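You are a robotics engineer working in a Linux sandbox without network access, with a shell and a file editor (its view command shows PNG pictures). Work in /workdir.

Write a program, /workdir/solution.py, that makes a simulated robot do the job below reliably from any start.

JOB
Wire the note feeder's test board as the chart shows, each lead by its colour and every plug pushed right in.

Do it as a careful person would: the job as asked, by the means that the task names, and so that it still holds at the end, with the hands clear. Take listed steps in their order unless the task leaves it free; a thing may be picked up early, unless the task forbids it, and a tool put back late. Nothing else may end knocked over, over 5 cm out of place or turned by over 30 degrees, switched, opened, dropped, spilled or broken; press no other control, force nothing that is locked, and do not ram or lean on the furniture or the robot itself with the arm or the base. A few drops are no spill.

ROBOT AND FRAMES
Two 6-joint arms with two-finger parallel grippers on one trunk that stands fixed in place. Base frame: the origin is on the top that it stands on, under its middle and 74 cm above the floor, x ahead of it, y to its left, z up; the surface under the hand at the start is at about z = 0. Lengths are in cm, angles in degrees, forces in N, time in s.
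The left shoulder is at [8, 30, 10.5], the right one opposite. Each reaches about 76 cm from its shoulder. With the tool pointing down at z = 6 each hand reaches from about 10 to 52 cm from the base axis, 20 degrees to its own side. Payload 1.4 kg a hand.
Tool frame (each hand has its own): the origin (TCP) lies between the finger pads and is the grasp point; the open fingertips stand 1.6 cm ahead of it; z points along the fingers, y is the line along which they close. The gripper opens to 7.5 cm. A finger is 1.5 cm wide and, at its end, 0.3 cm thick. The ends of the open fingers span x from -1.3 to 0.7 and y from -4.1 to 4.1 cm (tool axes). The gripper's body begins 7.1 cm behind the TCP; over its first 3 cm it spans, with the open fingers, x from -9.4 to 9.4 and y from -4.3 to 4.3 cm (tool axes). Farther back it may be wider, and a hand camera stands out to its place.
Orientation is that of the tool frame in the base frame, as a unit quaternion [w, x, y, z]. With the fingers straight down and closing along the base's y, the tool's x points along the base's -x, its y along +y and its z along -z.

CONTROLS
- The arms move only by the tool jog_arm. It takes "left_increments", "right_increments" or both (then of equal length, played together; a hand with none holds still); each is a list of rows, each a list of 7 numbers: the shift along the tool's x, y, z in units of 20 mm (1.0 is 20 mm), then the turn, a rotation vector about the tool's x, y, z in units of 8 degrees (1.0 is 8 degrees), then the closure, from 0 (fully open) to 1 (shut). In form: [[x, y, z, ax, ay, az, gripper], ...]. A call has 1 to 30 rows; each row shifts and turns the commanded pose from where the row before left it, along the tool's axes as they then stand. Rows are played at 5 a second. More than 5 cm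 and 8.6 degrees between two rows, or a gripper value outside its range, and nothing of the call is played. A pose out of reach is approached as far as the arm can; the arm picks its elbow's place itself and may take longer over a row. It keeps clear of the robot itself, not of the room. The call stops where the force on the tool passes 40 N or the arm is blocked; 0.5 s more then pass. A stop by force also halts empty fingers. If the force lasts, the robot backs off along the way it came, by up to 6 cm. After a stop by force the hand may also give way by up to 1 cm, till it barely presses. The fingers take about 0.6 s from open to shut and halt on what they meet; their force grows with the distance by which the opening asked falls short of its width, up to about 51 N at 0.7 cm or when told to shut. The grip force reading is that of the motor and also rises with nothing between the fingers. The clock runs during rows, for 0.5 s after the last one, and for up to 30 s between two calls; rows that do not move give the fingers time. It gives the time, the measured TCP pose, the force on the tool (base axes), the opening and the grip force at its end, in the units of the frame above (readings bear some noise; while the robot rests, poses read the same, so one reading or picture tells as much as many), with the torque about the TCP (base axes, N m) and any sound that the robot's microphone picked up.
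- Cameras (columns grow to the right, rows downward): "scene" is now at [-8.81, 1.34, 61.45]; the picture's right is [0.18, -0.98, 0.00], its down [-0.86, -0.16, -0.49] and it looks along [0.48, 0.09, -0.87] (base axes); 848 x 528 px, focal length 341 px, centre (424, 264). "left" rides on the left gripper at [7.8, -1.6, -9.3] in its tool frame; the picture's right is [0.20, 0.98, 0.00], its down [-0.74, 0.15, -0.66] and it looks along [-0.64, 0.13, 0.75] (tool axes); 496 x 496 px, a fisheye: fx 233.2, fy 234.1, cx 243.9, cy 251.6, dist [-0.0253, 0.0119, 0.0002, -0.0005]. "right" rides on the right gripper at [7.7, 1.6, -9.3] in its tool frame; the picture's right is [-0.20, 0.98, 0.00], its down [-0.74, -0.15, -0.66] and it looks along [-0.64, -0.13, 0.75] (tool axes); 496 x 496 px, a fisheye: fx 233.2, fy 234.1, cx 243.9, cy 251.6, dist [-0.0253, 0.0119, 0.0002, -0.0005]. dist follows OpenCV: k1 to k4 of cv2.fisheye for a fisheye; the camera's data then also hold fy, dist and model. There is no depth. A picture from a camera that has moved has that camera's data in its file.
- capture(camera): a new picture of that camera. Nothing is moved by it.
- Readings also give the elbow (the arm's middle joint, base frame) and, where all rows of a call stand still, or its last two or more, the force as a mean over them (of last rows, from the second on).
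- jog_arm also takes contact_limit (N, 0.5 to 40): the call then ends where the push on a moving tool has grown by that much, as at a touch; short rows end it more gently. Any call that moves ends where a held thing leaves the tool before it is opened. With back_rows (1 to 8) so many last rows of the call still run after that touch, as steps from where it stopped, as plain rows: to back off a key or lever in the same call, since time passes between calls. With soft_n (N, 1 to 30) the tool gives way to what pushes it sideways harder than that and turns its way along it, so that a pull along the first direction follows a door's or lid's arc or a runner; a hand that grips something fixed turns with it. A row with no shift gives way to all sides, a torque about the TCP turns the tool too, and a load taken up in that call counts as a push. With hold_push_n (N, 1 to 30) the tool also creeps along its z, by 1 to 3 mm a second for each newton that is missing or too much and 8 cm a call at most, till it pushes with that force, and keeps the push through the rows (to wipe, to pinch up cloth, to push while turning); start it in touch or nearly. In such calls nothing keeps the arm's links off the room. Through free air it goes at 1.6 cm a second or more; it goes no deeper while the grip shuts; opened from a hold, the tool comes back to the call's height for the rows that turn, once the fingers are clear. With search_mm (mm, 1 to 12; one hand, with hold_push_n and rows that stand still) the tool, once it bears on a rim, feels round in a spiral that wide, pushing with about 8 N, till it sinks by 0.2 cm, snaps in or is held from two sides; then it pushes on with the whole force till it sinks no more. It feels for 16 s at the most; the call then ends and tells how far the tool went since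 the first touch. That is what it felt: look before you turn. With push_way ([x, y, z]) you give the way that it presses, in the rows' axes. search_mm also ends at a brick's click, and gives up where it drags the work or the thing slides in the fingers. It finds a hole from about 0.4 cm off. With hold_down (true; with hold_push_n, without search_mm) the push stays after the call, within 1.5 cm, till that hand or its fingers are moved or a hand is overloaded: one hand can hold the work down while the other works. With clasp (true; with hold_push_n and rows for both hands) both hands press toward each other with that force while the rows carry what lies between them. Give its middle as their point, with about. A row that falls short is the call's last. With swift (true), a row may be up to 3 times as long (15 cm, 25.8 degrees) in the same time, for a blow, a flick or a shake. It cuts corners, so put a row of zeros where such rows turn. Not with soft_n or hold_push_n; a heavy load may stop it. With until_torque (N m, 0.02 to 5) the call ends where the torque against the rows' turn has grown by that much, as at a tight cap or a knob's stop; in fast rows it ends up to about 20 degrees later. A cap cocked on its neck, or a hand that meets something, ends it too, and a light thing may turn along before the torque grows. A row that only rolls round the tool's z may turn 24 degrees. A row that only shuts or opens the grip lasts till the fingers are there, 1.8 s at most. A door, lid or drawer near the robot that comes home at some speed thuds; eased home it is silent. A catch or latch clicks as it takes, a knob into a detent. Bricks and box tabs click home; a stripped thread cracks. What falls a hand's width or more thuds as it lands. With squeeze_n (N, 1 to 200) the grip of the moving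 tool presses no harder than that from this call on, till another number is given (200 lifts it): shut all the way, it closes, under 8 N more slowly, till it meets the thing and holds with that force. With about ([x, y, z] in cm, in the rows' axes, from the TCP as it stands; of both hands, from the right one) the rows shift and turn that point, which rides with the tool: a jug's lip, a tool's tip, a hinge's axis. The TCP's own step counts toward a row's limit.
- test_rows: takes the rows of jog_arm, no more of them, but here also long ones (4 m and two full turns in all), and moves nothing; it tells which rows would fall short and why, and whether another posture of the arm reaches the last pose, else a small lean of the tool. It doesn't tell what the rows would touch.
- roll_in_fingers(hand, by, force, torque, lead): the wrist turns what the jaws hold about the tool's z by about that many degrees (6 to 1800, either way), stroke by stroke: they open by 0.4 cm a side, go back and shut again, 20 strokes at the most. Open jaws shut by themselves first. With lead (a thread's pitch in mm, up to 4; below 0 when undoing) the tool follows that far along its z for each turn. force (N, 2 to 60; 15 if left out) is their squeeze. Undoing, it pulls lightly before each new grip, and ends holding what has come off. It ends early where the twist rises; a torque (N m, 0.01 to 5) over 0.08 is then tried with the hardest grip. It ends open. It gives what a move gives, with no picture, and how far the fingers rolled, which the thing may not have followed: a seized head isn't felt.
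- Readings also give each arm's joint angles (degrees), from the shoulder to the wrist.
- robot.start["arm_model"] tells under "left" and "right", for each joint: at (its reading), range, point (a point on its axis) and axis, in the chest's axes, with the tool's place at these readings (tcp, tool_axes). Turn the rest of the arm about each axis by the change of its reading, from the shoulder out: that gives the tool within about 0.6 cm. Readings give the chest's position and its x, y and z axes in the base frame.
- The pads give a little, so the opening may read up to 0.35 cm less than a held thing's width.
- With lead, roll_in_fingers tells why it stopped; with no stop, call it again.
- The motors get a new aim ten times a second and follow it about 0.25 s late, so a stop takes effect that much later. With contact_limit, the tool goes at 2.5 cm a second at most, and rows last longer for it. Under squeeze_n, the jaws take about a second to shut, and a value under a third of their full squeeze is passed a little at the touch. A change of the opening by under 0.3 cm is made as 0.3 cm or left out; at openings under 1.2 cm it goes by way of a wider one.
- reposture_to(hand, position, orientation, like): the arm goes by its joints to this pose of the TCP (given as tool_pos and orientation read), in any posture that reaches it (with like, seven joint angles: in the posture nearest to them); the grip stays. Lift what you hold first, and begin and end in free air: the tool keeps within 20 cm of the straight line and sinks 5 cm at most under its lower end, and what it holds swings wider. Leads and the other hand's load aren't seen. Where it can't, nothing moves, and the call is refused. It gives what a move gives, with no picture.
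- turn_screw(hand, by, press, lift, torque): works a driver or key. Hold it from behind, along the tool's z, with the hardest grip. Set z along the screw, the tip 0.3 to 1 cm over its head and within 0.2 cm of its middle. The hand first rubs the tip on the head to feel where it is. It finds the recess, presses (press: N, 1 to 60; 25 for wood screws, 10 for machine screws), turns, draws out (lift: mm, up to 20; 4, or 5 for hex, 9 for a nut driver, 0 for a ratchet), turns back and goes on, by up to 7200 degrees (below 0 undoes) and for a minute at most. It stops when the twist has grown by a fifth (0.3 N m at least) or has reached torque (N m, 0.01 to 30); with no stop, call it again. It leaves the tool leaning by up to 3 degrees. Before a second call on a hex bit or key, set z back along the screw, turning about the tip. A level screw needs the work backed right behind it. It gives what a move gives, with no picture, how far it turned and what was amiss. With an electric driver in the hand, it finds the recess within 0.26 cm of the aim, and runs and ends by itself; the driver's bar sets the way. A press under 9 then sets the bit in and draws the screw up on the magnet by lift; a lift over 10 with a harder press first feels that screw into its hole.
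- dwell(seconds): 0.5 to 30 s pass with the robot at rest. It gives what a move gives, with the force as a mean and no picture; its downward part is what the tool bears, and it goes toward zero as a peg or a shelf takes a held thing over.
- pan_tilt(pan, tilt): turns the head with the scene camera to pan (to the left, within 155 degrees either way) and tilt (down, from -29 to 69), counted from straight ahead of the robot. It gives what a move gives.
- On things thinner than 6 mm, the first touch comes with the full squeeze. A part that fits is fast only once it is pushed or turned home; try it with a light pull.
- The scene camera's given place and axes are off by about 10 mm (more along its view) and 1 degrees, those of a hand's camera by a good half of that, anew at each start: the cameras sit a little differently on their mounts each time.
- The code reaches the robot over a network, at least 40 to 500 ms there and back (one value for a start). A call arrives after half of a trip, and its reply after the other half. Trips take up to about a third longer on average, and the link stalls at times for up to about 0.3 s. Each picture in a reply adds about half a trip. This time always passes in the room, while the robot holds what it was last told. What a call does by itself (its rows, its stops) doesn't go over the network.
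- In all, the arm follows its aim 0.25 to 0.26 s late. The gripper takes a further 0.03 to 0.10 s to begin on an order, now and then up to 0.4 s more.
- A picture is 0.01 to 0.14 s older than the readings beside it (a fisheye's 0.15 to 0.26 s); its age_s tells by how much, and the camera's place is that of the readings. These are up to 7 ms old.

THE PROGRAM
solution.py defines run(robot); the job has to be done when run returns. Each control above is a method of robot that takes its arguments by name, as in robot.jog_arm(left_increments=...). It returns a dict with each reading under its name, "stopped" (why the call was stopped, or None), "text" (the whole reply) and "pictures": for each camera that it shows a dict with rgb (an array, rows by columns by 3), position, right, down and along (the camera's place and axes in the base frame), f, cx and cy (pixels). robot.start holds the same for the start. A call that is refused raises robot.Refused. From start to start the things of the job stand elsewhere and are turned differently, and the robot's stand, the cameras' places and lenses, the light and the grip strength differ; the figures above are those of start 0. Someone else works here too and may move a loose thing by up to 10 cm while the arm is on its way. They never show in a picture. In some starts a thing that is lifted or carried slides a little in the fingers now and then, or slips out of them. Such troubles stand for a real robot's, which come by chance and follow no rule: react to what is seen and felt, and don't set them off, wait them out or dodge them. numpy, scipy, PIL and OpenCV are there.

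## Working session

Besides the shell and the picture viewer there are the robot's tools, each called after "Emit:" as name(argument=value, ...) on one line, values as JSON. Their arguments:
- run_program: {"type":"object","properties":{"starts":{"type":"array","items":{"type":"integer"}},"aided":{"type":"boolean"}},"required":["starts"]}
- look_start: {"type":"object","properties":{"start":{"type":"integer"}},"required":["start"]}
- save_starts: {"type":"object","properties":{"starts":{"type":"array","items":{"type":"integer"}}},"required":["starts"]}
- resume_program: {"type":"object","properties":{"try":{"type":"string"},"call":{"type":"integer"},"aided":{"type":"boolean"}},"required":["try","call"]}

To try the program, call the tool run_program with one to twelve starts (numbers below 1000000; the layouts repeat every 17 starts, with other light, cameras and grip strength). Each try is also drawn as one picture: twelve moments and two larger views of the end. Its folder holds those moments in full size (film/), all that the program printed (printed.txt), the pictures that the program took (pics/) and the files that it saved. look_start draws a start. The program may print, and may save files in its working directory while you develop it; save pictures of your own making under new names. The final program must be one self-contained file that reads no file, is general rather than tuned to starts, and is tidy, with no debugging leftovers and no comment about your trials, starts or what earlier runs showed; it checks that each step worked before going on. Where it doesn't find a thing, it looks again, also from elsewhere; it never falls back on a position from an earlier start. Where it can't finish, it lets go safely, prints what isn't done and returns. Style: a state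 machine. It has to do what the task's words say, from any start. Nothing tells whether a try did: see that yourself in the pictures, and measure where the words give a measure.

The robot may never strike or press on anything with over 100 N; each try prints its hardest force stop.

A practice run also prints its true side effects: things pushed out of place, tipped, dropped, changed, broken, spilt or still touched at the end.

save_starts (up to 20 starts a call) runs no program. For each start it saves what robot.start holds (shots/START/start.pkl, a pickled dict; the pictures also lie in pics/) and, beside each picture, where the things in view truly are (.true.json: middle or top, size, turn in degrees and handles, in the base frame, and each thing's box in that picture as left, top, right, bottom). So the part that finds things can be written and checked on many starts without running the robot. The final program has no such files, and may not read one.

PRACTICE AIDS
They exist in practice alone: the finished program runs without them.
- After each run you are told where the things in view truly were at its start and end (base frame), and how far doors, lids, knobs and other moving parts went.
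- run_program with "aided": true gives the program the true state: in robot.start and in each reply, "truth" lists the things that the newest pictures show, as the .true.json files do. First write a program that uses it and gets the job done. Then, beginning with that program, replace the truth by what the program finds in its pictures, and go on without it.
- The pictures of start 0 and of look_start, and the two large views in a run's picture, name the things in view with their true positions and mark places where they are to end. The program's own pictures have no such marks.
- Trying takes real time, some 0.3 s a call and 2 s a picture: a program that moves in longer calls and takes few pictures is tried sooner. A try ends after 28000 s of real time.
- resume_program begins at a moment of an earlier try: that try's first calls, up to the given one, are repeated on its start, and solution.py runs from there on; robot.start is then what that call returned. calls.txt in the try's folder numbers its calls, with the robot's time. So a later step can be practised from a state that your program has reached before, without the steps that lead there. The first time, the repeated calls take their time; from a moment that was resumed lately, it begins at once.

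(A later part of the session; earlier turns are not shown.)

```bash
cd /workdir && cat src/e_room.py src/f_plug.py
```

```text
# -------------------------------------------------------------------------- room and travel

# What stands on the board, as (u, v, half size along u, half size along v, top).
FIXTURES = ([(0, 0, *BOARD_HALF, BOARD_TOP), (-8.3, 7.7, 3, 2.2, 5), (7.8, 7.7, 4, 2.2, 6.1),
             (-8.3, -7.5, 2, 1.8, 5), (8, -7.5, 2, 2, 5)]
            + [(u, v, *BLOCK_HALF, BLOCK_TOP) for u, v in BLOCKS])
FIXTURE_COLOURS = [("blue", "black"), ("yellow", "black"), ("red", "black"), ("black",)]
SEATED_TOP = 8.4
CORD_TOP = 13.0
LEASH = 22.0                                      # how far from a seated plug the lead's other one may be carried


class Room:
    """What the hands have to keep clear of, and ways for them to travel."""

    def __init__(self, board, chart, arms):
        self.board, self.chart, self.arms = board, chart, arms
        self.posts = [(np.zeros(2), 6.0, 70.0)] + [(arm.base[:2], 7.0, 21.0) for arm in arms]
        self.seated = {}                          # socket name: colour of the plug in it
        self.leash = None                         # where the held plug's cord is anchored, if it is
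        self.random = np.random.default_rng(0)

    def fixed_clearance(self, points):
        """Distance from each point to the chart, the walls and the robot's posts."""
        u, v, z = np.moveaxis(self.chart.local(points), -1, 0)
        gaps = [np.maximum(np.maximum(abs(u) - 22, 0.9 * (0.45 * z - v) - 1.5), z - 28), 17 - v, points[..., 1] - WALL]
        gaps += [np.maximum(np.linalg.norm(points[..., :2] - axis, axis=-1) - radius, z - top)
                 for axis, radius, top in self.posts]
        return np.min(gaps, 0)

    def clearance(self, points, cords=False, but=None):
        """Distance from each point to the nearest obstacle, but for the plug in one socket; with cords, those too."""
        size = (3, 3, CORD_TOP) if cords else (0.6, 0.6, SEATED_TOP)
        plugs = [(*SOCKETS[name], *size) for name in self.seated if name != but]
        u, v, z = np.moveaxis(self.board.local(points), -1, 0)
        gaps = [np.maximum(np.maximum(abs(u - bu) - du, abs(v - bv) - dv), z - top)
                for bu, bv, du, dv, top in FIXTURES + plugs]
        return np.min([z, self.fixed_clearance(points), *gaps], 0)

    def anchor(self, colour):
        """Where the cord of this colour rises from a seated plug, if it does."""
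        return next((at_height(self.board.socket(name), SEATED_TOP) for name, tint in self.seated.items() if tint == colour), None)

    def lookalikes(self, colour):
        """The fixtures and seated plugs that have this colour too, as solids."""
        boxes = [fixture for fixture, tints in zip(FIXTURES[1:], FIXTURE_COLOURS) if colour in tints]
        boxes += [(*SOCKETS[name], 0.7, 0.7, SEATED_TOP) for name, tint in self.seated.items() if tint == colour]
        return [self.board.centre + box((u - du, u + du), (v - dv, v + dv), (BOARD_TOP, top)) @ self.board.axes.T
                for u, v, du, dv, top in boxes]

    def resting_place(self, eye, sight):
        """Where a plug seen along this line lies on the table, the board or a block; None if it is in their sides."""
        line = eye + np.outer((eye[2] - np.array([BLOCK_TOP, BOARD_TOP, 0]) - PLUG_RADIUS) / -sight[2], sight)
        level = 0 if self.board.beyond_blocks(line[0]) < 0 else 1 if self.board.beyond(line[1]) < 0 else 2
        return line[level] if self.clearance(np.linspace(eye, line[level], 40)).min() > 0.1 else None

    def may_lie_at(self, point, colour):
        """Whether a loose plug of this colour can be at this point."""
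        anchor = self.anchor(colour)
        return (min(math.dist(point[:2], axis) for axis, _, _ in self.posts) > 11
                and (anchor is None or 2.5 < math.dist(point[:2], anchor[:2]) < CORD_LENGTH + 2))

    def rest_on_ground(self, plug):
        """Take in that a plug whose front is seen about as low as it can lie does lie there."""
        place, radius = (PLUG_TIP, 0.15) if plug.axis[2] < -0.3 else (PLUG_FACE, PLUG_RADIUS)
        lowest = radius + (BOARD_TOP if self.board.beyond(plug.at(place)) < 0 else 0.0)
        return plug.learn(place, UP, lowest * UP, 0.1) if plug.at(place)[2] < lowest + 0.4 else plug

    def follow_board(self, view):
        """Whether this view shows that the board has been moved; if so, its new pose is taken over."""
        board = self.board
        seen, score = locate_board(view, board.centre, 13, board.yaw + np.arange(-30, 31, 1.5))
        _, unmoved = locate_board(view, board.centre, 0.6, board.yaw + np.arange(-1, 2))
        note("    board", score, unmoved, seen and board.local(seen.centre))  #D
        if score > max(0.35, 1.2 * unmoved + 0.03):
            self.board = seen.fitted(view, find_rings(view, seen, 0.9, set(SOCKETS) - set(self.seated)))
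        return self.board is not board

    def cord_slack(self, arm, q):
        """By how much the held plug's cord is neither taut nor wound round the fingers at these joint vectors.

        From a plug that is held from behind, the cord leaves between the fingers on the side away from the camera.
        """
        if self.leash is None or arm.load is None:
            return np.full(q.shape[:-1], math.inf)
        p, R = arm.pose(q)
        anchor = np.einsum("...i,...ij->...j", self.leash - p, R) - arm.load.rear
        unwound = np.abs(anchor[..., 1]) - anchor @ np.cross((0, 1, 0), arm.load.axis) - 1
        return np.minimum(LEASH - np.linalg.norm(anchor, axis=-1), unwound if arm.load.axis[2] > 0.7 else math.inf)

    def slack(self, arm, q, gap, other_hand=None):
        """Room to spare beyond gap at these joint vectors; other_hand is a search tree of its outline."""
        points = arm.outline(q)
        spare = self.clearance(points, cords=True).min(-1)
        if other_hand:
            spare = np.minimum(spare, other_hand.query(points, distance_upper_bound=9)[0].min(-1))
        return np.minimum(spare - gap, self.cord_slack(arm, q))

    def route(self, arm, goal, gap=2.5):
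        """Joint vectors by way of which the arm gets to goal without touching anything."""
        other = next(other for other in self.arms if other is not arm)
        slack = functools.partial(self.slack, arm, gap=gap, other_hand=cKDTree(other.outline()))
        ends = [(end, min(0.0, slack(end))) for end in (arm.q, goal)]

        def passable(path):
            q = np.vstack([np.linspace(a, b, 3 + int(np.abs(b - a).max() / 0.05)) for a, b in zip(path, path[1:])])
            near_end = np.min([np.abs(q - end).max(1) / 0.1 + lack for end, lack in ends], 0)
            return (slack(q) >= np.minimum(0.0, near_end) - 0.3).all() and (self.cord_slack(arm, q) > least_cord).all()

        least_cord = min(0.0, *(self.cord_slack(arm, end) for end, _ in ends)) - 0.3
        if passable([arm.q, goal]):
            return []
        for spread, stops in itertools.product((0.12, 0.25, 0.45), ([0.5], [0.2, 0.8], [0.3], [0.7])):
            along = arm.q + np.outer(stops, goal - arm.q)
            ways = along + self.random.normal(0, spread, (150, 1, 6))
            ways = ways[(arm.chain.margin(ways) > 3).all(1) & (slack(ways) > 0).all(1)]
            for way in sorted(ways, key=lambda way: np.abs(way - along).sum())[:25]:
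                if passable([arm.q, *way, goal]):
                    return list(way)
        raise Setback(f"no free way for the {arm.name} arm")

    def travel(self, arm, goal, **options):
        arm.go(goal, self.route(arm, goal), **options)

    def viewpoints(self, arm, target, near, far):
        """Joint vectors that give the hand camera a free view of target, and the lines of sight."""
        low, high = np.radians([(-40, -40, 20, -40, 35, -112), (40, 75, 150, 84, 145, 112)])
        q = self.random.uniform(low, high, (30000, 6))
        q[:, 0] += math.radians(yaw_of(target - arm.base)) * arm.chain.axes[0, 2]
        p, R = arm.camera_pose(q)
        sight, distance = unit(target - p), np.linalg.norm(target - p, axis=1)
        local = np.einsum("ni,nij->nj", sight, R)
        good = (near < distance) & (distance < far) & (local[:, 1] < -0.25) & (local[:, 2] > cosd(42))
        good &= sight[:, 2] < -0.55
        q, sight = q[good][:400], sight[good][:400]
        good = (self.slack(arm, q, 2.5) > 0) & (arm.chain.margin(q) > 3)
        return q[good], sight[good]


# ------------------------------------------------------------------------------------- plugs

# Along a plug's axis, counted from the middle of its body toward the pin.
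PLUG_TIP, PLUG_FACE, PLUG_SHOULDER, PLUG_REAR = 2.65, 1.25, -1.25, -2.35
PLUG_RADIUS = 0.6
CORD_LENGTH = 28.5

# Points of the outline: place on the axis, radius, angle from the side toward the pin's end, whether the body's colour ends there.
OUTLINE = np.array([(place, radius, angle if side else 180 - angle, coloured) for side in (0, 1) for place, radius, angle, coloured in
                    [(place, PLUG_RADIUS, 0, 1) for place in np.linspace(-1.05, 1.05, 7)]
                    + [(-1.55, 0.41, 0, 1), (-1.85, 0.36, 0, 1), (-2.15, 0.31, 0, 1), (-2.6, 0.18, 0, 1)]
                    + [(PLUG_FACE, PLUG_RADIUS - 0.02, angle, 1) for angle in (30, 42, 54, 66)]
                    + [(PLUG_SHOULDER, PLUG_RADIUS - 0.02, -28, 1)]
                    + [(1.75, 0.2, 0, 0), (1.95, 0.2, 0, 0), (2.15, 0.2, 0, 0), (2.35, 0.17, 0, 0), (2.55, 0.13, 0, 0),
                       (PLUG_TIP, 0.1, 75, 0)]])


class Plug:
    """What is known of a plug's pose: middle of the body, way of the pin, and their covariance."""

    def __init__(self, centre, axis, shift=0.0, swing=0.0):
        self.centre, self.axis, self.doubt = np.array(centre, float), unit(axis), np.zeros((6, 6))
        self.quality = 0.0                        # how plainly its last picture showed it
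        self.loosen(shift, swing)

    def at(self, place):
        return self.centre + place * self.axis

    @property
    def tip(self):
        return self.at(PLUG_TIP)

    @property
    def rear(self):
        return self.at(PLUG_REAR)

    def loosen(self, shift, swing, way=None):
        """Allow for a further shift (along way, if given) and a further swing in degrees."""
        self.doubt[:3, :3] += shift ** 2 * (np.eye(3) if way is None else np.outer(way, way))
        self.doubt[3:, 3:] += math.radians(swing) ** 2 * (np.eye(3) - np.outer(self.axis, self.axis))
        return self

    def out_of(self, p, R):
        """This pose, given in the frame p, R, as seen from outside it."""
        plug, both = Plug(p + R @ self.centre, R @ self.axis), np.kron(np.eye(2), R)
        plug.doubt = both @ self.doubt @ both.T
        return plug

    def into(self, p, R):
        return self.out_of(-R.T @ p, R.T)

    def copy(self):
        return self.out_of(np.zeros(3), np.eye(3))

    def learn(self, place, way, point, error):
        """Take in that this place of the axis lies level with point, measured along way."""
        row = np.r_[way, place * way]
        gain = self.doubt @ row / (row @ self.doubt @ row + error ** 2)
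        change = gain * (way @ (point - self.at(place)))
        self.centre, self.axis = self.centre + change[:3], unit(self.axis + change[3:])
        self.doubt = self.doubt - np.outer(gain, row @ self.doubt)
        return self

    def between_pads(self):
        """Take in that the body lies midway between the pads of the tool in whose frame it is given."""
        for place in (-1, 1):
            self.learn(place, np.array([0.0, 1, 0]), np.zeros(3), 0.05)
        return self

    def square_to(self, way):
        """Take in that the axis is square to this way, within a degree or so."""
        return self.learn(100.0, way, self.centre, 2.0)


def holding(grasp, centre, axis, closing, back=0.0):
    """The tool pose so far back from holding a plug as grasp at this centre and axis, with the pads closing that way."""
    R = frame(axis, closing) @ frame(grasp.axis, np.array([0.0, 1, 0])).T
    return centre - R @ grasp.centre - back * R[:, 2], R


def outline(view, poses):
    """For each pose (centre and axis) the points of its outline in this view, and the outward way at each."""
    centres, axes = poses[:, None, :3], unit(poses[:, None, 3:])
    sight = unit(centres - view.p)
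    across = unit(np.cross(axes, sight))
    along, rim, end_on = np.cross(sight, across), np.cross(axes, across), (axes * sight).sum(-1, keepdims=True)
    place, radius, angle, _ = OUTLINE.T[..., None]
    cos, sin = np.cos(np.radians(angle)), np.sin(np.radians(angle))
    points = centres + place * axes + radius * (cos * across + sin * np.sign(end_on) * rim)
    return points, unit(cos * (np.abs(end_on) + 0.15) * across + sin * along)


def exposed(view, pose, screens):
    """Which points of the outline neither the plug's own body nor a hand nor these solids hide."""
    points = outline(view, pose[None])[0][0]
    plug = Plug(pose[:3], pose[3:])
    sides = [unit(np.cross(plug.axis, plug.centre - view.p))]
    sides.append(np.cross(plug.axis, sides[0]))
    body = np.array([plug.at(place) + PLUG_RADIUS * (cosd(angle) * sides[0] + sind(angle) * sides[1])
                     for place in (PLUG_FACE, PLUG_SHOULDER) for angle in range(0, 360, 30)])
    thin = OUTLINE[:, 1] < 0.5
    inner = points + 0.2 * (plug.at(OUTLINE[:, :1]) - points)
    return view.sees(inner, screens) & ~(thin & view.crosses(points, body, 0.05, 1.1))


def outline_fit(view, colour, poses):
    """For each pose and each point of its outline: the colour inside and outside, and the edge's strength."""
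    points, ways = outline(view, poses)
    pixels = view.project(points)
    outward = unit(view.project(points + 0.05 * ways) - pixels)

    def read(image, *offsets):
        where = np.float32([pixels + offset * outward for offset in offsets])
        return np.mean([cv2.remap(image, w[..., 0], w[..., 1], cv2.INTER_LINEAR) for w in where], 0)

    hue, coloured = view.hue(colour), OUTLINE[:, 3]
    where = np.float32(2 * pixels + 0.5)
    xx, xy, yy = np.moveaxis(cv2.remap(view.edges(), where[..., 0], where[..., 1], cv2.INTER_LINEAR), -1, 0)
    x, y = outward[..., 0], outward[..., 1]
    return coloured * read(hue, -1.2, -3.0), coloured * read(hue, 1.6, 3.2), xx * x * x + 2 * xy * x * y + yy * y * y


def outline_scores(view, colour, poses, seen):
    inside, outside, edge = outline_fit(view, colour, poses)
    return (inside - outside + 0.8 * edge) @ seen / len(OUTLINE)


def observe(view, colour, belief, screens=()):
    """The belief improved by this picture, or None if the plug is not seen there."""
    random = np.random.default_rng(0)
    start = np.r_[belief.centre, belief.axis]
    prior = belief.copy().loosen(0.08, 3).doubt + 1e-6 * np.eye(6)
    mean, spread, penalty = start, 1.5 * prior, np.linalg.inv(prior) / 120
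    for count in [1500] + [300] * 9:
        seen = exposed(view, mean, screens)
        poses = random.multivariate_normal(mean, spread, count, method="eigh")
        scores = outline_scores(view, colour, poses, seen) - ((poses - start) @ penalty * (poses - start)).sum(1)
        best = poses[np.argsort(scores)[-30:]]
        mean, spread = best[-15:].mean(0), 0.75 * np.cov(best.T) + 0.25 * spread * (count < 1000)
    (inside,), (outside,), (edge,) = outline_fit(view, colour, mean[None])
    fit, belief, body = Plug(mean[:3], mean[3:]), belief.copy(), seen * OUTLINE[:, 3]
    filled, framed, sharp = (share @ body / max(body.sum(), 8) for share in (inside, inside - outside, edge))
    note("    observe", view.tag, colour, np.array([filled, framed, sharp]), int(seen.sum()), fit.centre - belief.centre, np.degrees(np.cross(belief.axis, fit.axis)))  #D
    keep_fit(view, belief, fit, screens, colour, seen)  #D
    if filled * sharp < 0.1:
        return None
    for place, way, weight in zip(OUTLINE[:, 0], outline(view, mean[None])[1][0], seen * edge * (inside - outside + 0.5)):
        if weight > 0.1:
            belief.learn(place, way, fit.at(place), 0.08 / math.sqrt(weight))
    belief.quality = framed * sharp * min(1.0, seen.sum() / 30)
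    return belief


def likeness(view, colour, poses):
    """How much each pose looks like a loose plug: its outline, a filled body, a cord behind and a bright pin ahead."""
    def along(image, first, last):
        return view.sample(image, poses[:, None, :3] + np.linspace(first, last, 6)[:, None] * poses[:, None, 3:]).mean(1)

    hue, level = view.hue(colour), view.logs()[0]
    gleam = ramp(along(level, 1.7, 2.5) - along(level, -1.1, 1.1), 0.0, 0.6)
    end_on = np.abs((unit(poses[:, :3] - view.p) * poses[:, 3:]).sum(1))
    return (outline_scores(view, colour, poses, np.ones(len(OUTLINE))) + 0.5 * along(hue, -1.1, 1.1) + 0.15 * gleam
            + 0.2 * along(hue, -2.4, -3.6) - 0.35 * along(hue, 2.7, 4.0) - ramp(end_on, 0.65, 1.0))


def spot_plugs(view, colour, room):
    """The loose plugs of this colour that lie in view, the plainest first."""
    screens = room.lookalikes(colour)
    hue = view.hue(colour) * view.clear() * (1 - view.hidden(screens))
    thick = cv2.GaussianBlur(hue, (0, 0), 2.5) - 0.7 * cv2.GaussianBlur(hue, (0, 0), 10)
    rows, columns = np.nonzero((thick > 0.3) & (thick == ndimage.maximum_filter(thick, 13)))
    guesses = []
    for i in np.argsort(-thick[rows, columns])[:40]:
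        sight = view.ray((columns[i], rows[i]))
        centre = room.resting_place(view.p, sight) if sight[2] < -0.6 else None
        if centre is not None and room.may_lie_at(centre, colour):
            poses = np.array([[*(centre + rise * sight / sight[2] + shift * axis), *axis]
                              for pitch, rise in ((0, 0), (-30, 0.9)) for yaw in range(0, 360, 10)
                              for axis in [heading(yaw, pitch)] for shift in np.arange(-0.8, 0.9, 0.2)])
            scores = likeness(view, colour, poses) + 0.15 * poses[:, 5]
            guesses.append((scores.max(), poses[scores.argmax()]))
    found = []
    for _, pose in sorted(guesses, key=lambda guess: -guess[0])[:6]:
        if all(math.dist(pose[:3], other.centre) > 1.0 for other in found):
            guess = Plug(pose[:3], pose[3:], 0.3, 14).loosen(0.5, 0, unit(pose[:3] - view.p))
            plug = observe(view, colour, guess.learn(PLUG_FACE, UP, guess.at(PLUG_FACE), 0.1), screens)
            if plug and all(math.dist(plug.centre, other.centre) > 1.0 for other in found):
                plug.quality = likeness(view, colour, np.r_[plug.centre, plug.axis][None])[0]
                keep_cand(view, colour, plug, screens)  #D
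                found.append(plug)
    return sorted((plug for plug in found if plug.quality > 1.2), key=lambda plug: -plug.quality)
```

```bash
cd /workdir && sed -n 1,340p src/g_job.py
```

```text
# ----------------------------------------------------------------------------------- the job

def top_grasp(way, lean, pitch=0.0):
    """A plug with this pitch across the tips of a leaning hand, its pin toward the camera (way 1) or not (way -1)."""
    axis = np.array([way * cosd(lean - pitch), 0, sind(lean - pitch)])
    return Plug(np.array([-0.1, 0, 0.95 + 0.5 * abs(sind(lean))]) + 0.8 * axis, axis)


def from_above(plug, way, roll, grasp, back):
    """The tool pose so far back from this grasp of a lying plug, rolled about the plug by so many degrees."""
    closing = turn(plug.axis * math.radians(roll)) @ unit(np.cross(plug.axis, way * UP))
    return holding(grasp, plug.centre, plug.axis, closing, back)


def pin_is_free(grasp):
    """Whether a hand that holds a plug like this leaves the other hand room to take the pin."""
    return grasp.axis[2] > sind(-5 if grasp.axis[0] < 0 else -17)


REAR_GRASP = Plug((0.19, 0, 1.2), (cosd(62), 0, sind(62)))
PIN_GRASP = Plug((0.42, 0, 3.28), (-sind(10), 0, -cosd(10)))
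PICK_OPENING = 2.1
BODY_WIDTHS = (0.85, 1.3)                         # readings of a hand that has shut on a plug's body ...
PIN_WIDTHS = (0.1, 0.6)                           # ... and on its pin
PIN_LENGTH = PLUG_TIP - PLUG_FACE
HOME_GAP = 0.3                                    # a plug that is seen higher over its block is not home
FIRM_PUSH = 30                                    # N
VORDER = 1
MOST_SETBACKS, MOST_STEPS = 30, 400

# Places to search for plugs, in the board's frame.
SEARCH_PLACES = [(30, 3), (-30, 8), (42, 8), (0, 0), (28, -10), (-26, -6), (13, 0), (-13, 0), (28, 17),
                 (-40, 14), (46, -6), (0, 14), (0, -14), (-42, -2), (-26, 20), (56, 6), (42, 22)]

# Where to aim the pin in turn, from the hole's middle: away from the camera, and sideways.
PECKS = [(0, 0), (0, 0), (-0.1, 0), (0.1, 0), (-0.2, 0), (0, 0.1), (0, -0.1), (0.2, 0)]


class Job:
    """The state machine: each state is a method that returns the next one.

    survey, calibrate and plan come once.  Each plug then goes through find, pick, present, clamp,
    regrasp, approach, insert, seat and check; inspect ends the job.  A setback leads to recover.
    """

    def __init__(self, robot):
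        self.robot = robot
        self.left, self.right = Arm(robot, "left"), Arm(robot, "right")
        self.room = None
        self.wiring = {}                          # colour: its two sockets
        self.lying = {}                           # colour: its loose plugs as last seen
        self.todo = None                          # colours, one entry for each plug still to go in
        self.retakes = dict.fromkeys(SOCKETS, 0)  # how often the plug in each socket was taken hold of again
        self.home = set()                         # sockets whose plugs have been seen right in
        self.unchecked = list(SOCKETS)            # sockets that have yet to be looked at when all is in
        self.failures = 0                         # setbacks with the plug in work
        self.again = None                         # the state to try again with the plug still in the hand
        self.colour = self.socket = None          # the plug in work and where it is to go
        self.plug = None                          # its pose in the world while it is clamped or stands
        self.trailing = None                      # where the lead's other plug lies, if that is loose too
        self.station = None                       # centre, axis and upward side of the plug at the handover
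        self.closing = None                       # the line along which the left hand closes at the socket
        self.hole = None                          # the socket's middle as the left camera sees it

    def run(self):
        state, setbacks = self.survey, 0
        for _ in range(MOST_STEPS):
            note("STATE", state.__name__, self.colour, self.socket, "call", self.robot.n, "t", self.robot.clock)  #D
            checkpoint(self, state)  #D
            try:
                state = state()
            except (Setback, self.robot.Refused) as trouble:
                print(f"{state.__name__}: {trouble}")
                note("SETBACK", state.__name__, trouble)  #D
                state, setbacks, self.failures = self.recover, setbacks + 1, self.failures + 1
            if state is None or setbacks > MOST_SETBACKS:
                break
        self.finish()

    # ---- things that many states do

    def other(self, arm):
        return self.right if arm is self.left else self.left

    def park(self, arm, withdraw=False):
        """Take the hand out of the way, unless it is there; with withdraw it first opens and draws back."""
        q = arm.chain.home + (0, -0.3, 0.15, 0, 0, 0)
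        q[0] = math.radians(55 if arm is self.left else 0) * arm.chain.axes[0, 2]
        if self.room is None:
            arm.go(q)
        elif np.abs(arm.q - q).max() > 0.1:
            if withdraw:
                arm.let_go()
            self.room.travel(arm, q, speed=20.0, rest=0)

    def keeper(self):
        """The hand that holds the plug, if one does."""
        return next((arm for arm in (self.left, self.right) if arm.holds), None)

    def chance(self):
        """A random cost that grows with the setbacks, so that a step is not tried the same way for ever."""
        return self.room.random.uniform(0, self.failures)

    def sight(self, arm, plug, screens=()):
        """What is known of the plug after another look with this hand's camera."""
        seen = observe(arm.look(), self.colour, plug, screens)
        if seen is None:
            raise Setback(f"the {arm.name} camera does not show the {self.colour} plug where it was")
        note("    belief", arm.name, seen.centre, seen.axis, "truth", true_plug(self, seen))  #D
        return seen

    def take_body(self, arm, plug):
        """Shut the hand on the body of this plug."""
        opening = arm.opening
        arm.grip(0.0)
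        width = arm.width
        if not BODY_WIDTHS[0] < width < BODY_WIDTHS[1]:
            arm.grip(opening)
            raise Setback(f"the {arm.name} hand shut to {width:.1f} cm, not on a plug's body")
        arm.load = plug.into(*arm.pose()).loosen(0.12, 4).loosen(0.5, 10, np.array([0.0, 1, 0]))
        arm.load.between_pads()

    def check_load(self, arm):
        """See that the plug is still in the fingers, and how it sits; gives the picture."""
        arm.wait()
        if not BODY_WIDTHS[0] < arm.width < BODY_WIDTHS[1]:
            raise Setback(f"the {self.colour} plug is no longer in the {arm.name} hand")
        view = arm.look()
        beliefs = [arm.load.copy().loosen(shift, swing).between_pads() for shift, swing in ((0.1, 3), (0.5, 20))]
        near, wide = (observe(view, self.colour, belief.out_of(*arm.pose())) for belief in beliefs)
        seen = wide if near is None or wide and wide.quality > 1.3 * near.quality else near
        if seen is None:
            raise Setback(f"the {self.colour} plug is not seen in the {arm.name} hand")
        arm.load = seen.into(*arm.pose())
        note("    load", arm.load.centre, yaw_of(arm.load.axis[[0, 2]]), arm.load.axis[1], "width", arm.width, "quality", near and near.quality, wide and wide.quality)  #D
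        return view

    def crowding(self, place, reach):
        """How far the other loose leads come within reach of this place."""
        points = [plug.at(along) for colour in set(self.todo) - {self.colour}
                  for plug in self.lying.get(colour, []) for along in (1.5, 0, -1.5, -5, -9)]
        return max([0.0] + [reach - math.dist(place, point) for point in points])

    # ---- getting to know the place

    def survey(self):
        """Read the chart and find the board with the head's camera."""
        for arm in (self.left, self.right):
            arm.opening = 4.0
            self.park(arm)
        for pan, tilt in ((25, 50), (15, 55), (35, 45), (0, 50), (25, 62), (-25, 50)):
            self.robot.pan_tilt(pan=pan, tilt=tilt)
            view = View(self.robot.capture(camera="scene")["pictures"]["scene"])
            chart = read_chart(view)
            board, score = locate_board(view, np.array([32.0, 15, 0]), 45, range(-180, 0, 3))
            if chart and score > 0.45:
                self.wiring, foot = chart
                self.room = Room(board, foot, (self.left, self.right))
                return self.calibrate
        raise Setback("the chart and the board are not both in view")

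    def calibrate(self):
        """Look at the sockets from many postures with each hand, and fit the arms' errors to them."""
        room = self.room
        for arm, u, count in ((self.left, 0, 14), (self.right, 6, 12)):
            self.park(self.other(arm))
            arm.errors = np.zeros_like(arm.errors)
            postures, _ = room.viewpoints(arm, room.board.point(u, 0, BLOCK_TOP), 17, 33)
            if len(postures) < count:
                raise Setback(f"the {arm.name} hand has no view of the board")
            chosen = [postures[0]]
            while len(chosen) < count:
                apart = np.linalg.norm((postures[:, None] - chosen) * (2, 1, 1, 1, 1.5, 0.7), axis=2).min(1)
                chosen.append(postures[apart.argmax()])
            views = []
            while chosen:
                room.travel(arm, chosen.pop(np.abs(chosen - arm.q).max(1).argmin()), rest=3)
                views.append(arm.look())
            seen_before = room.board.centre
            room.board = fit_arm(arm, views, room.board, arm is self.left)
            room.chart.centre += room.board.centre - seen_before
        return self.plan

    def look_over(self, place):
        """Look down on this place from a new viewpoint, with a hand that can; gives the loose plugs by colour."""
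        room = self.room
        for steepness, arm in itertools.product((0.9, 0.7), (self.left, self.right)):
            postures, sights = room.viewpoints(arm, place, 19, 29)
            good = np.linalg.norm(arm.camera_pose(postures)[0] - arm.camera_pose(arm.q)[0], axis=1) > 6
            if (good & (sights[:, 2] < -steepness)).any():
                break
        else:
            return {}
        self.park(self.other(arm))
        room.travel(arm, postures[(np.abs(postures - arm.q).max(1) / 15 + sights[:, 2] - good).argmin()], rest=3)
        view, found = arm.look(), {}
        room.follow_board(view)
        for colour in set(self.todo or self.wiring):
            plugs = [plug.loosen(1.0, 0, unit(plug.centre - view.p)) for plug in spot_plugs(view, colour, room)]
            if plugs:
                found[colour] = plugs
        note("  look_over", arm.name, place, view.tag, {c: [(p.centre.round(1).tolist(), round(float(p.quality), 2)) for p in found[c]] for c in found})  #D
        return found

    def plan(self):
        """Order the work: leads on the right first, from the board outward; tight loops are closed last."""
        board = self.room.board
        for u, v in SEARCH_PLACES:
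            if len(self.lying) < len(self.wiring):
                self.lying = self.look_over(board.point(u, v)) | self.lying
        place = {colour: board.local(self.lying[colour][0].centre)[0] if colour in self.lying else -math.inf
                 for colour in self.wiring}
        order = sorted(place, key=lambda colour: (place[colour] < 0, abs(place[colour])))
        looped = [colour for colour in order if math.dist(*(SOCKETS[name] for name in self.wiring[colour])) < 10]
        self.todo = [colour for colour in order for _ in range(1 if colour in looped else 2)] + looped
        note("  plan", self.todo)  #D
        return self.find

    # ---- picking a plug up

    def find(self):
        """Look for the next plug, first where it was last; one that keeps failing is left till later."""
        if not self.todo:
            return self.inspect
        if self.failures > 5:
            self.todo, self.failures = sorted(self.todo, key=self.todo[0].__eq__), 0
        self.colour = self.todo[0]
        anchor = self.room.leash = self.room.anchor(self.colour)
        places = [self.room.board.point(u, v) for u, v in SEARCH_PLACES]
        if self.colour in self.lying:
            last = at_height(np.mean([plug.centre for plug in self.lying[self.colour]], 0), 0)
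            places = [last] + sorted(places, key=lambda place: math.dist(place, last))
        for place in places:
            if anchor is None or math.dist(place, anchor) < CORD_LENGTH + 8:
                if self.confirm(self.look_over(place).get(self.colour)):
                    return self.pick
        raise Setback(f"no loose {self.colour} plug is to be seen")

    def confirm(self, plugs):
        """Whether some of these plugs are seen alike from another viewpoint too, which a cord in the air is not."""
        for _ in range(3):
            if not plugs:
                break
            alike = [plug for plug in plugs for old in self.lying.get(self.colour, [])
                     if math.dist(plug.centre, old.centre) < 1.6 and plug.axis @ old.axis > 0.7]
            self.lying[self.colour] = alike[:2 if self.room.leash is None else 1] or plugs
            if alike:
                return True
            plugs = self.look_over(plugs[0].centre).get(self.colour)
        return False

    def grasps(self, arm, plug, ways=(1, -1), rolls=(0, -22, 22)):
        """The ways in which this hand can take the plug from above, as (cost, way, roll, grasp)."""
        pitch = math.degrees(math.asin(plug.axis[2]))
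        for way, roll, lean in itertools.product(ways, rolls, (-30, -22, -12, 0, 8, 16, 24, 31)):
            grasp = top_grasp(way, lean, pitch)
            postures = [arm.solve(*from_above(plug, way, roll, grasp, back), margin=2) for back in (-0.4, 4.5)]
            if all(q is not None for q in postures):
                points, tips = arm.outline(postures[0], PICK_OPENING), hand_points(PICK_OPENING)[:, 2] > 0
                points[tips, 2] = points[tips, 2].clip(plug.at(-0.8)[2] + 0.3)
                room = self.room.clearance(points).min()
                if room > -0.4:
                    detour = arm is self.right or not pin_is_free(grasp)
                    awkward = abs(lean - 6 - pitch / 4) / 12 + 0.4 * way + abs(roll) / 15
                    yield awkward + 5 * max(0.0, 0.7 - room) + 10 * detour, way, roll, grasp

    def pick(self):
        """Take the plug across its body; the right hand only fetches what the left cannot reach."""
        plugs = self.lying[self.colour]
        options = [(cost + self.crowding(plug.at(-0.8), 2.5) + self.chance(), arm, plug, *how)
                   for arm in (self.left, self.right) for plug in plugs for cost, *how in self.grasps(arm, plug)]
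        if not options:
            raise Setback(f"neither hand can get at the {self.colour} plug")
        _, arm, plug, way, roll, grasp = min(options, key=lambda option: option[0])
        note("  pick", arm.name, plug.centre, plug.axis, way, roll, yaw_of(grasp.axis[[0, 2]]), "cost", _)  #D
        rest = [other.centre for other in plugs if other is not plug] + [plug.at(-8)]
        self.trailing = rest[0] if self.room.leash is None else None
        self.park(self.other(arm))
        arm.opening = PICK_OPENING
        self.room.travel(arm, arm.posture(*from_above(plug, way, roll, grasp, 4.5)), rest=3)
        for back in (1.8, 0.9):
            plug = self.room.rest_on_ground(self.sight(arm, plug.loosen(0.25, 4)))
            grasp = min(self.grasps(arm, plug, [way], [roll]), key=lambda option: option[0], default=[grasp])[-1]
            arm.settle(*from_above(plug, way, roll, grasp, back), within=0.2)
        arm.slide(*from_above(plug, way, roll, grasp, -0.3))
        note("    down", arm.pose()[0] - from_above(plug, way, roll, grasp, 0)[0], arm.force)  #D
        self.take_body(arm, plug)
        self.again = self.present if arm is self.left else self.fetch
        arm.withdraw(4.0)
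        self.check_load(arm)
        return self.again

    def fetch(self):
        """Lay the held plug on a free spot of the table, where the left hand can take it well."""
        arm, room = self.keeper(), self.room
        if arm is None:
            return self.find
        load = arm.load
        height = max(FINGER_APEX[2], load.tip[2], load.rear[2]) + 0.7
        spots = [room.board.point(u, v) for u in (-32, -26, 26, 32) for v in range(-10, 15, 4)]
        for spot in sorted(spots, key=lambda spot: self.crowding(spot, 8) + abs(math.dist(spot, self.left.base) - 36) / 3
                           + math.dist(spot, arm.pose()[0]) / 10 + self.chance()):
            turns = [frame(-UP, heading(yaw)) for yaw in range(0, 360, 30)]
            for R in sorted(turns, key=lambda R: (self.left.base - spot) @ R @ load.axis):
                low, high = (arm.solve(at_height(spot, z), R, margin=5) for z in (height, height + 7))
                if low is not None and high is not None and room.slack(arm, high, 2.5) > -1:
                    room.travel(arm, high, speed=10.0)
                    arm.go(low, speed=6.0)
                    self.lying[self.colour] = [load.out_of(*arm.pose())]
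                    arm.let_go()
                    return self.find
        raise Setback("there is no free spot to lay the plug down")

    # ---- carrying

    def aloft(self, place):
        """A posture with the left hand at this place, as near to upright as it can be there."""
        arm = self.left
        outward = unit(at_height(place, 0) - arm.base)
        for lean in range(0, 120, 10):
            R = frame(sind(lean) * outward - cosd(lean) * UP, -cosd(lean) * outward - sind(lean) * UP)
            q = arm.solve(place, R, margin=5)
            if q is not None:
                return q
        raise Setback("the left arm cannot lift the lead")

    def bring_trailing_end(self, side):
        """Lift the whole lead and lay its loose end down on this side of the board, unless it lies there."""
        board, arm = self.room.board, self.left
        if self.trailing is None or side * board.local(self.trailing)[0] > BOARD_HALF[0]:
            return
        spot = min((board.point(side * 28, v) for v in range(-8, 9, 2)),
                   key=lambda spot: self.crowding(spot, 10) + 0.3 * abs(math.dist(spot, arm.base) - 35))
        note("  swing", self.trailing, spot)  #D
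        inward = -side * board.axes[:, 0]
        self.room.travel(arm, self.aloft(at_height(self.trailing, 25)))
        arm.go(self.aloft(at_height(spot, 47)), [self.aloft(at_height(self.trailing, 47))], rest=8)
        arm.go(self.aloft(at_height(spot + 9 * inward, 21)), [self.aloft(at_height(spot + inward, 33))], speed=8.0)
        self.trailing = spot
```

```bash
cd /workdir && sed -n 340,680p src/g_job.py
```

```text
    # ---- taking the plug again from behind

    def handover_poses(self, centre, axis, up):
        """Tool poses at the handover: left showing the pin, left from behind, right on the pin."""
        side = np.cross(up, axis)
        return (holding(self.left.load, centre, axis, -np.sign(self.left.load.axis[0]) * side),
                holding(REAR_GRASP, centre, axis, -side), holding(PIN_GRASP, centre, axis, up))

    def handover_fits(self, *station):
        arms, backs, spares = (self.left, self.left, self.right), (5, 5, 8), (4, 10, 10)
        for arm, (p, R), back, spare in zip(arms, self.handover_poses(*station), backs, spares):
            near, far = arm.solve(p, R, margin=spare), arm.solve(p - back * R[:, 2], R, margin=3)
            if near is None or far is None or self.room.slack(arm, near, 2.0) < 0:
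                return False
        return True

    def present(self):
        """Hold the pin out to the right hand."""
        room, left = self.room, self.left
        if not pin_is_free(left.load):
            return self.fetch
        self.bring_trailing_end(1)
        wish = room.board.point(26, 3, 20)
        if room.leash is not None:
            wish = at_height(room.leash + 14 * unit(wish - room.leash), 19)
        for offset in sorted(room.random.normal(0, 1.3, (1200, 5)), key=np.linalg.norm):
            centre = wish + offset[:3] * (5, 5, 2)
            axis = heading(yaw_of(centre - left.base) - 57 + 10 * offset[3])
            up = turn(axis * math.radians(45 + 8 * offset[4])) @ UP
            if self.handover_fits(centre, axis, up):
                self.station = centre, axis, up
                note("  station", centre, yaw_of(axis), up, offset)  #D
                room.travel(left, left.posture(*self.handover_poses(*self.station)[0]), speed=10.0, rest=3)
                return self.clamp
        return self.fetch

    def clamp(self):
        """Take the pin with the right hand."""
        left, right = self.left, self.right
        self.check_load(left)
        if not pin_is_free(left.load):
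            return self.fetch
        held = left.load.out_of(*left.pose())
        closing = np.cross(left.pose()[1][:, 1], held.axis)
        closing *= np.sign(closing @ self.station[2])
        plug = held.copy().loosen(0.3, 2)
        note("    left belief", plug.centre, plug.axis, "truth", true_plug(self, plug))  #D

        def pose(back):
            return holding(PIN_GRASP, plug.centre, plug.axis, closing, back)

        right.opening = 2.2
        self.room.travel(right, right.posture(*pose(8)), speed=18.0, rest=0)
        for back in (4.0, 1.8):
            right.settle(*pose(back), within=0.3)
            plug = observe(right.look(), self.colour, plug.loosen(0.08, 1), left.solids()) or plug
            note("    right belief", plug.centre, plug.axis)  #D
        back = 0.0
        for _ in range(3):
            right.grip(1.6)
            right.settle(*pose(back))
            right.look()  #D
            right.grip(0.0)
            note("    clamped", right.width, right.force, left.force)  #D
            if PIN_WIDTHS[0] < right.width < PIN_WIDTHS[1]:
                right.load = PIN_GRASP.copy()
                self.plug = held.loosen(0.2, 4).square_to(right.pose()[1][:, 1])
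                return self.regrasp
            back += 0.5 if right.width > PIN_WIDTHS[1] else -0.35
        right.grip(2.2)
        raise Setback("the right hand does not get hold of the pin")

    def regrasp(self):
        """Let go with the left hand and take the body again from behind."""
        left, right, plug = self.left, self.right, self.plug.copy()
        up = right.pose()[1][:, 1]
        left.let_go(2.8, 5.0)
        self.again = self.regrasp

        def pose(grasp, back):
            return holding(grasp, plug.centre, plug.axis, -np.cross(up, plug.axis), back)

        for grasp, back in ((top_grasp(1, 20), 4.5), (REAR_GRASP, 4.0), (REAR_GRASP, 1.5)):
            if back > 3:
                self.room.travel(left, left.posture(*pose(grasp, back)), rest=3)
            else:
                left.settle(*pose(grasp, back), within=0.2)
            plug = self.sight(left, plug.loosen(0.1, 2).square_to(up), right.solids())
        left.settle(*pose(REAR_GRASP, 0))
        self.take_body(left, plug)
        self.again = self.approach
        self.park(right, withdraw=True)
        self.check_load(left)
        return self.approach

    # ---- plugging in

    def upright(self, tip, grasp=None, back=0.0):
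        """The left hand's pose with the held pin pointing down at this point."""
        return holding(grasp or self.left.load, tip + PLUG_TIP * UP, -UP, self.closing, back)

    def choose_side(self, hole, grasp):
        """Choose from which side the left hand works at this socket: with room for it, and a view of the hole."""
        room, left, options = self.room, self.left, []
        far_end = next((point for point in (room.leash, self.trailing) if point is not None), hole)
        cord = at_height(far_end - hole, 0) / max(1.0, math.dist(far_end, hole))
        for yaw in range(0, 360, 10):
            self.closing = np.cross(heading(yaw), UP)
            deep = left.solve(*self.upright(hole - PIN_LENGTH * UP, grasp), margin=12)
            high = left.solve(*self.upright(hole + 4 * UP, grasp), margin=3)
            if deep is not None and high is not None and room.cord_slack(left, high) > 0:
                p, R = left.pose(deep)
                points = p + hand_points(2.4) @ R.T
                gap = min(room.clearance(points, but=self.socket).min(), (room.fixed_clearance(points).min() - 2) / 3)
                sight = np.linspace(hole, left.camera_pose(deep)[0] + PIN_LENGTH * UP, 20)[3:]
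                score = (min(gap, 1.0) + 3 * min(room.clearance(sight, but=self.socket).min(), 1.0)
                         + 0.3 * min(room.cord_slack(left, np.linspace(left.q, high, 20)).min(), 0.0)
                         - 0.5 * heading(yaw) @ cord + min(left.chain.margin(deep), 30) / 40 + 0.6 * self.chance())
                if gap > 0.3:
                    options.append((score, self.closing))
        if not options:
            raise Setback(f"the left hand cannot get at socket {self.socket}")
        self.closing = max(options, key=lambda option: option[0])[1]

    def approach(self):
        """Bring the pin over its socket, coming in low so that a loose end stays out on the table."""
        room, left = self.room, self.left
        free = [name for name in self.wiring[self.colour] if name not in room.seated]
        self.socket = max(free, key=lambda name: (SOCKETS[name][0], VORDER * SOCKETS[name][1]))
        hole, side = room.board.socket(self.socket), np.sign(SOCKETS[self.socket][0])
        self.bring_trailing_end(side)
        self.choose_side(hole, left.load)
        if self.trailing is not None and math.dist(left.pose()[0], hole) > 12:
            entry = left.solve(*self.upright(room.board.point(side * 20, SOCKETS[self.socket][1], BLOCK_TOP + 4)))
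            if entry is not None:
                room.travel(left, entry, speed=10.0, rest=0)
        note("  approach", yaw_of(np.cross(UP, self.closing)) - room.board.yaw, np.degrees(left.posture(*self.upright(hole + 4 * UP))))  #D
        room.travel(left, left.posture(*self.upright(hole + 4 * UP)), speed=10.0, rest=3)
        return self.insert

    def insert(self):
        """Touch the block beside the socket, see from there where the hole is, and set the pin into it."""
        left, board = self.left, self.room.board
        view = self.check_load(left)
        if self.room.follow_board(view):
            raise Setback("the board has been moved")
        ring = find_ring(view, board.socket(self.socket), 1.2)
        if ring is None:
            raise Setback(f"socket {self.socket} is not seen where it was")
        hole = self.hole = view.hit(ring, BLOCK_TOP)
        note("    hole", hole - board.socket(self.socket))  #D
        away = unit(at_height(hole - view.p, 0))
        aim = hole + board.axes @ (math.copysign(0.8, away @ board.axes[:, 0]), 0.4 * away @ board.axes[:, 1], 0)
        if self.peck(aim) > 0.4:
            raise Setback(f"the pin met nothing beside socket {self.socket}")
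        drift = self.see_miss(level=True) - (aim - hole)
        for along, across in PECKS:
            aim = hole + along * away + across * np.cross(UP, away) - drift
            if self.peck(aim) > 0.25:
                return self.seat
            drift += 0.55 * (self.see_miss() - (aim - hole) - drift)
        raise Setback(f"the pin does not enter socket {self.socket}")

    def peck(self, aim):
        """Lower the pin lightly on this point, each joint coming the same way each time; gives how deep it got."""
        left = self.left
        high, low, deep = (left.need(*self.upright(aim + z * UP)) for z in (1.6, 0.6, -0.4))
        way = np.where(deep - high > math.radians(-0.2), 1, -1)
        lag = way * (JOINT_FRICTION + JOINT_PLAY)
        start = low - way * np.maximum(abs(low - high), math.radians(1.3))
        path = [high - lag, start - lag, start - lag, low + lag, deep + lag, deep + lag + left.give(deep, -2.5 * UP)]
        if not left.follow(path, speed=3.0, rest=2):
            raise Setback(f"the left arm was stopped over socket {self.socket}")
        note("    peck", aim - self.hole, "depth", BLOCK_TOP - left.place(left.load.tip)[2], left.force, "truth", true_tip(self))  #D
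        return BLOCK_TOP - left.place(left.load.tip)[2]

    def see_miss(self, level=False):
        """By how much the pin, standing on the block, is seen to miss the hole; level takes its length from that."""
        left = self.left
        view = left.look()
        seen = observe(view, self.colour, left.load.copy().loosen(0.1, 3).out_of(*left.pose()))
        if seen is None or seen.axis[2] > -cosd(9):
            raise Setback("the plug is not seen upright over its socket")
        tip, ring = view.hit(view.project(seen.tip), BLOCK_TOP), find_ring(view, self.hole, 0.4)
        if level:
            seen.centre += tip - seen.tip
            left.load = seen.into(*left.pose())
        note("    miss", tip - (self.hole if ring is None else view.hit(ring, BLOCK_TOP)), ring is not None, "tilt", np.degrees(seen.axis[:2]), "truth", true_tip(self))  #D
        return tip - (self.hole if ring is None else view.hit(ring, BLOCK_TOP))

    def push(self):
        """Push the held plug down, a little harder row by row, and ease off; gives how far it went."""
        left = self.left
        start = left.place(left.load.tip)
        hole = at_height(start, BLOCK_TOP)
        mouth = left.need(*self.upright(hole))
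        for force in range(6, 46, 4):
            depth = min(BLOCK_TOP - left.place(left.load.tip)[2] + 0.3, PIN_LENGTH + 0.1)
            q = left.need(*self.upright(hole - depth * UP))
            moved = left.follow([left.lead(q, mouth) + left.give(q, -force * UP)], speed=3.0)
            note("    push", force, moved, left.place(left.load.tip) - hole, left.force)  #D
            if not moved or left.force[2] > FIRM_PUSH:
                break
        left.follow([left.reading], speed=3.0, rest=2)
        note("    eased", left.place(left.load.tip) - hole, left.force, "advance", start[2] - left.place(left.load.tip)[2])  #D
        return start[2] - left.place(left.load.tip)[2]

    def seat(self):
        """Push the plug home, letting it right itself between pushes, till it goes no farther."""
        left = self.left
        self.push()
        self.room.seated[self.socket] = self.todo.pop(0)
        if self.trailing is not None:
            self.lying[self.colour] = [Plug(self.hole + 21 * unit(self.trailing - self.hole), UP)]
        for _ in range(3):
            plug = Plug(left.place(left.load.centre), -UP)
            left.grip(1.8)
            left.look()  #D
            note("    truth", true_tip(self))  #D
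            self.take_body(left, plug)
            if self.push() < 0.1:
                break
        left.let_go()
        return self.check

    def unseat(self):
        """Put the socket in work back on the list."""
        self.todo.insert(0, self.room.seated.pop(self.socket))
        self.home.discard(self.socket)
        self.lying[self.colour] = [Plug(self.hole, UP)]
        self.room.leash = self.room.anchor(self.colour)

    def standing(self, view):
        """The plug that this view shows standing in the socket in work, or None."""
        block = self.hole + box((-1, 1), (-1, 1), (-2, -0.15))
        belief = Plug(self.hole + (PLUG_FACE + 0.3) * UP, -UP, 0.06, 1).loosen(0.4, 0, UP)
        plug = observe(view, self.colour, belief, [block])
        return plug if plug and plug.quality > 0.08 else None

    def views_of_socket(self):
        """Slanting pictures of the socket in work: from where the left hand is, then from other sides."""
        left = self.left
        sight = self.hole - left.camera_pose(left.q)[0]
        if np.linalg.norm(sight) < 24 and -0.85 < unit(sight)[2] < -0.4:
            left.wait()
            yield left.look()
        postures, sights = self.room.viewpoints(left, self.hole, 17, 24)
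        for q in postures[sights[:, 2] > -0.8][:4]:
            self.room.travel(left, q, rest=3)
            yield left.look()

    def check(self):
        """See whether the plug is right in; one that stands proud is pushed again, one that is gone is sought."""
        gaps = []
        for view in self.views_of_socket():
            plug = self.standing(view)
            note("    check", view.tag, self.socket, plug and (plug.at(PLUG_FACE) - self.hole, plug.quality), "truth", true_tip(self))  #D
            if plug:
                self.plug = plug
                gaps.append(plug.at(PLUG_FACE)[2] - BLOCK_TOP)
                if np.mean(gaps) < HOME_GAP:
                    self.home.add(self.socket)
                    self.failures = 0
                    return self.find
            elif self.room.follow_board(view):
                self.hole = self.room.board.socket(self.socket)
                return self.check
            elif find_ring(view, self.hole, 0.5) is not None:
                self.unseat()
                raise Setback(f"socket {self.socket} is empty")
        if not gaps:
            raise Setback(f"the plug in socket {self.socket} is not seen")
        self.home.discard(self.socket)
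        self.retakes[self.socket] += 1
        return self.retake if self.retakes[self.socket] < 3 else self.find

    def retake(self):
        """Take hold again of a plug that stands part way in."""
        left, plug = self.left, self.plug
        self.choose_side(self.hole, REAR_GRASP)
        left.opening = 2.4
        self.room.travel(left, left.posture(*self.upright(plug.tip, REAR_GRASP, 4.0)), rest=3)
        for back in (1.5, 0.0):
            plug = self.sight(left, plug.loosen(0.08, 1))
            left.settle(*self.upright(plug.tip, REAR_GRASP, back), within=0.12)
        self.take_body(left, plug)
        self.unseat()
        self.again = self.approach
        return self.seat

    def inspect(self):
        """When all is in, look once more at each plug."""
        if not self.unchecked:
            return None
        self.socket = self.unchecked.pop()
        self.colour, self.hole = self.room.seated[self.socket], self.room.board.socket(self.socket)
        self.room.leash = self.trailing = None
        return self.check

    # ---- when a step has failed, and at the end

    def clear_hands(self, keeper=None):
        for arm in (self.right, self.left):
            if arm is not keeper:
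                self.park(arm, withdraw=True)

    def recover(self):
        """Part the hands; try the step again with the plug in hand, or lay it down and begin anew."""
        for arm in (self.left, self.right):
            arm.wait()
        keeper = self.keeper()
        self.clear_hands(keeper)
        if keeper is None:
            return self.survey if self.todo is None else self.find
        if keeper.pose()[0][2] < CORD_TOP:
            keeper.withdraw(4.0, UP)
        return self.again if self.failures % 2 else self.fetch

    def finish(self):
        """Leave the hands empty and clear, and tell what is not done."""
        for step in (self.recover, self.fetch, self.clear_hands):
            try:
                step()
            except (Setback, self.robot.Refused) as trouble:
                print(f"finish: {trouble}")
        missing = [name for name in SOCKETS if name not in self.home]
        print(f"Not done: no plug was seen right in at {', '.join(missing)}." if missing else "All eight plugs are in.")


def run(robot):
    Job(robot).run()
```

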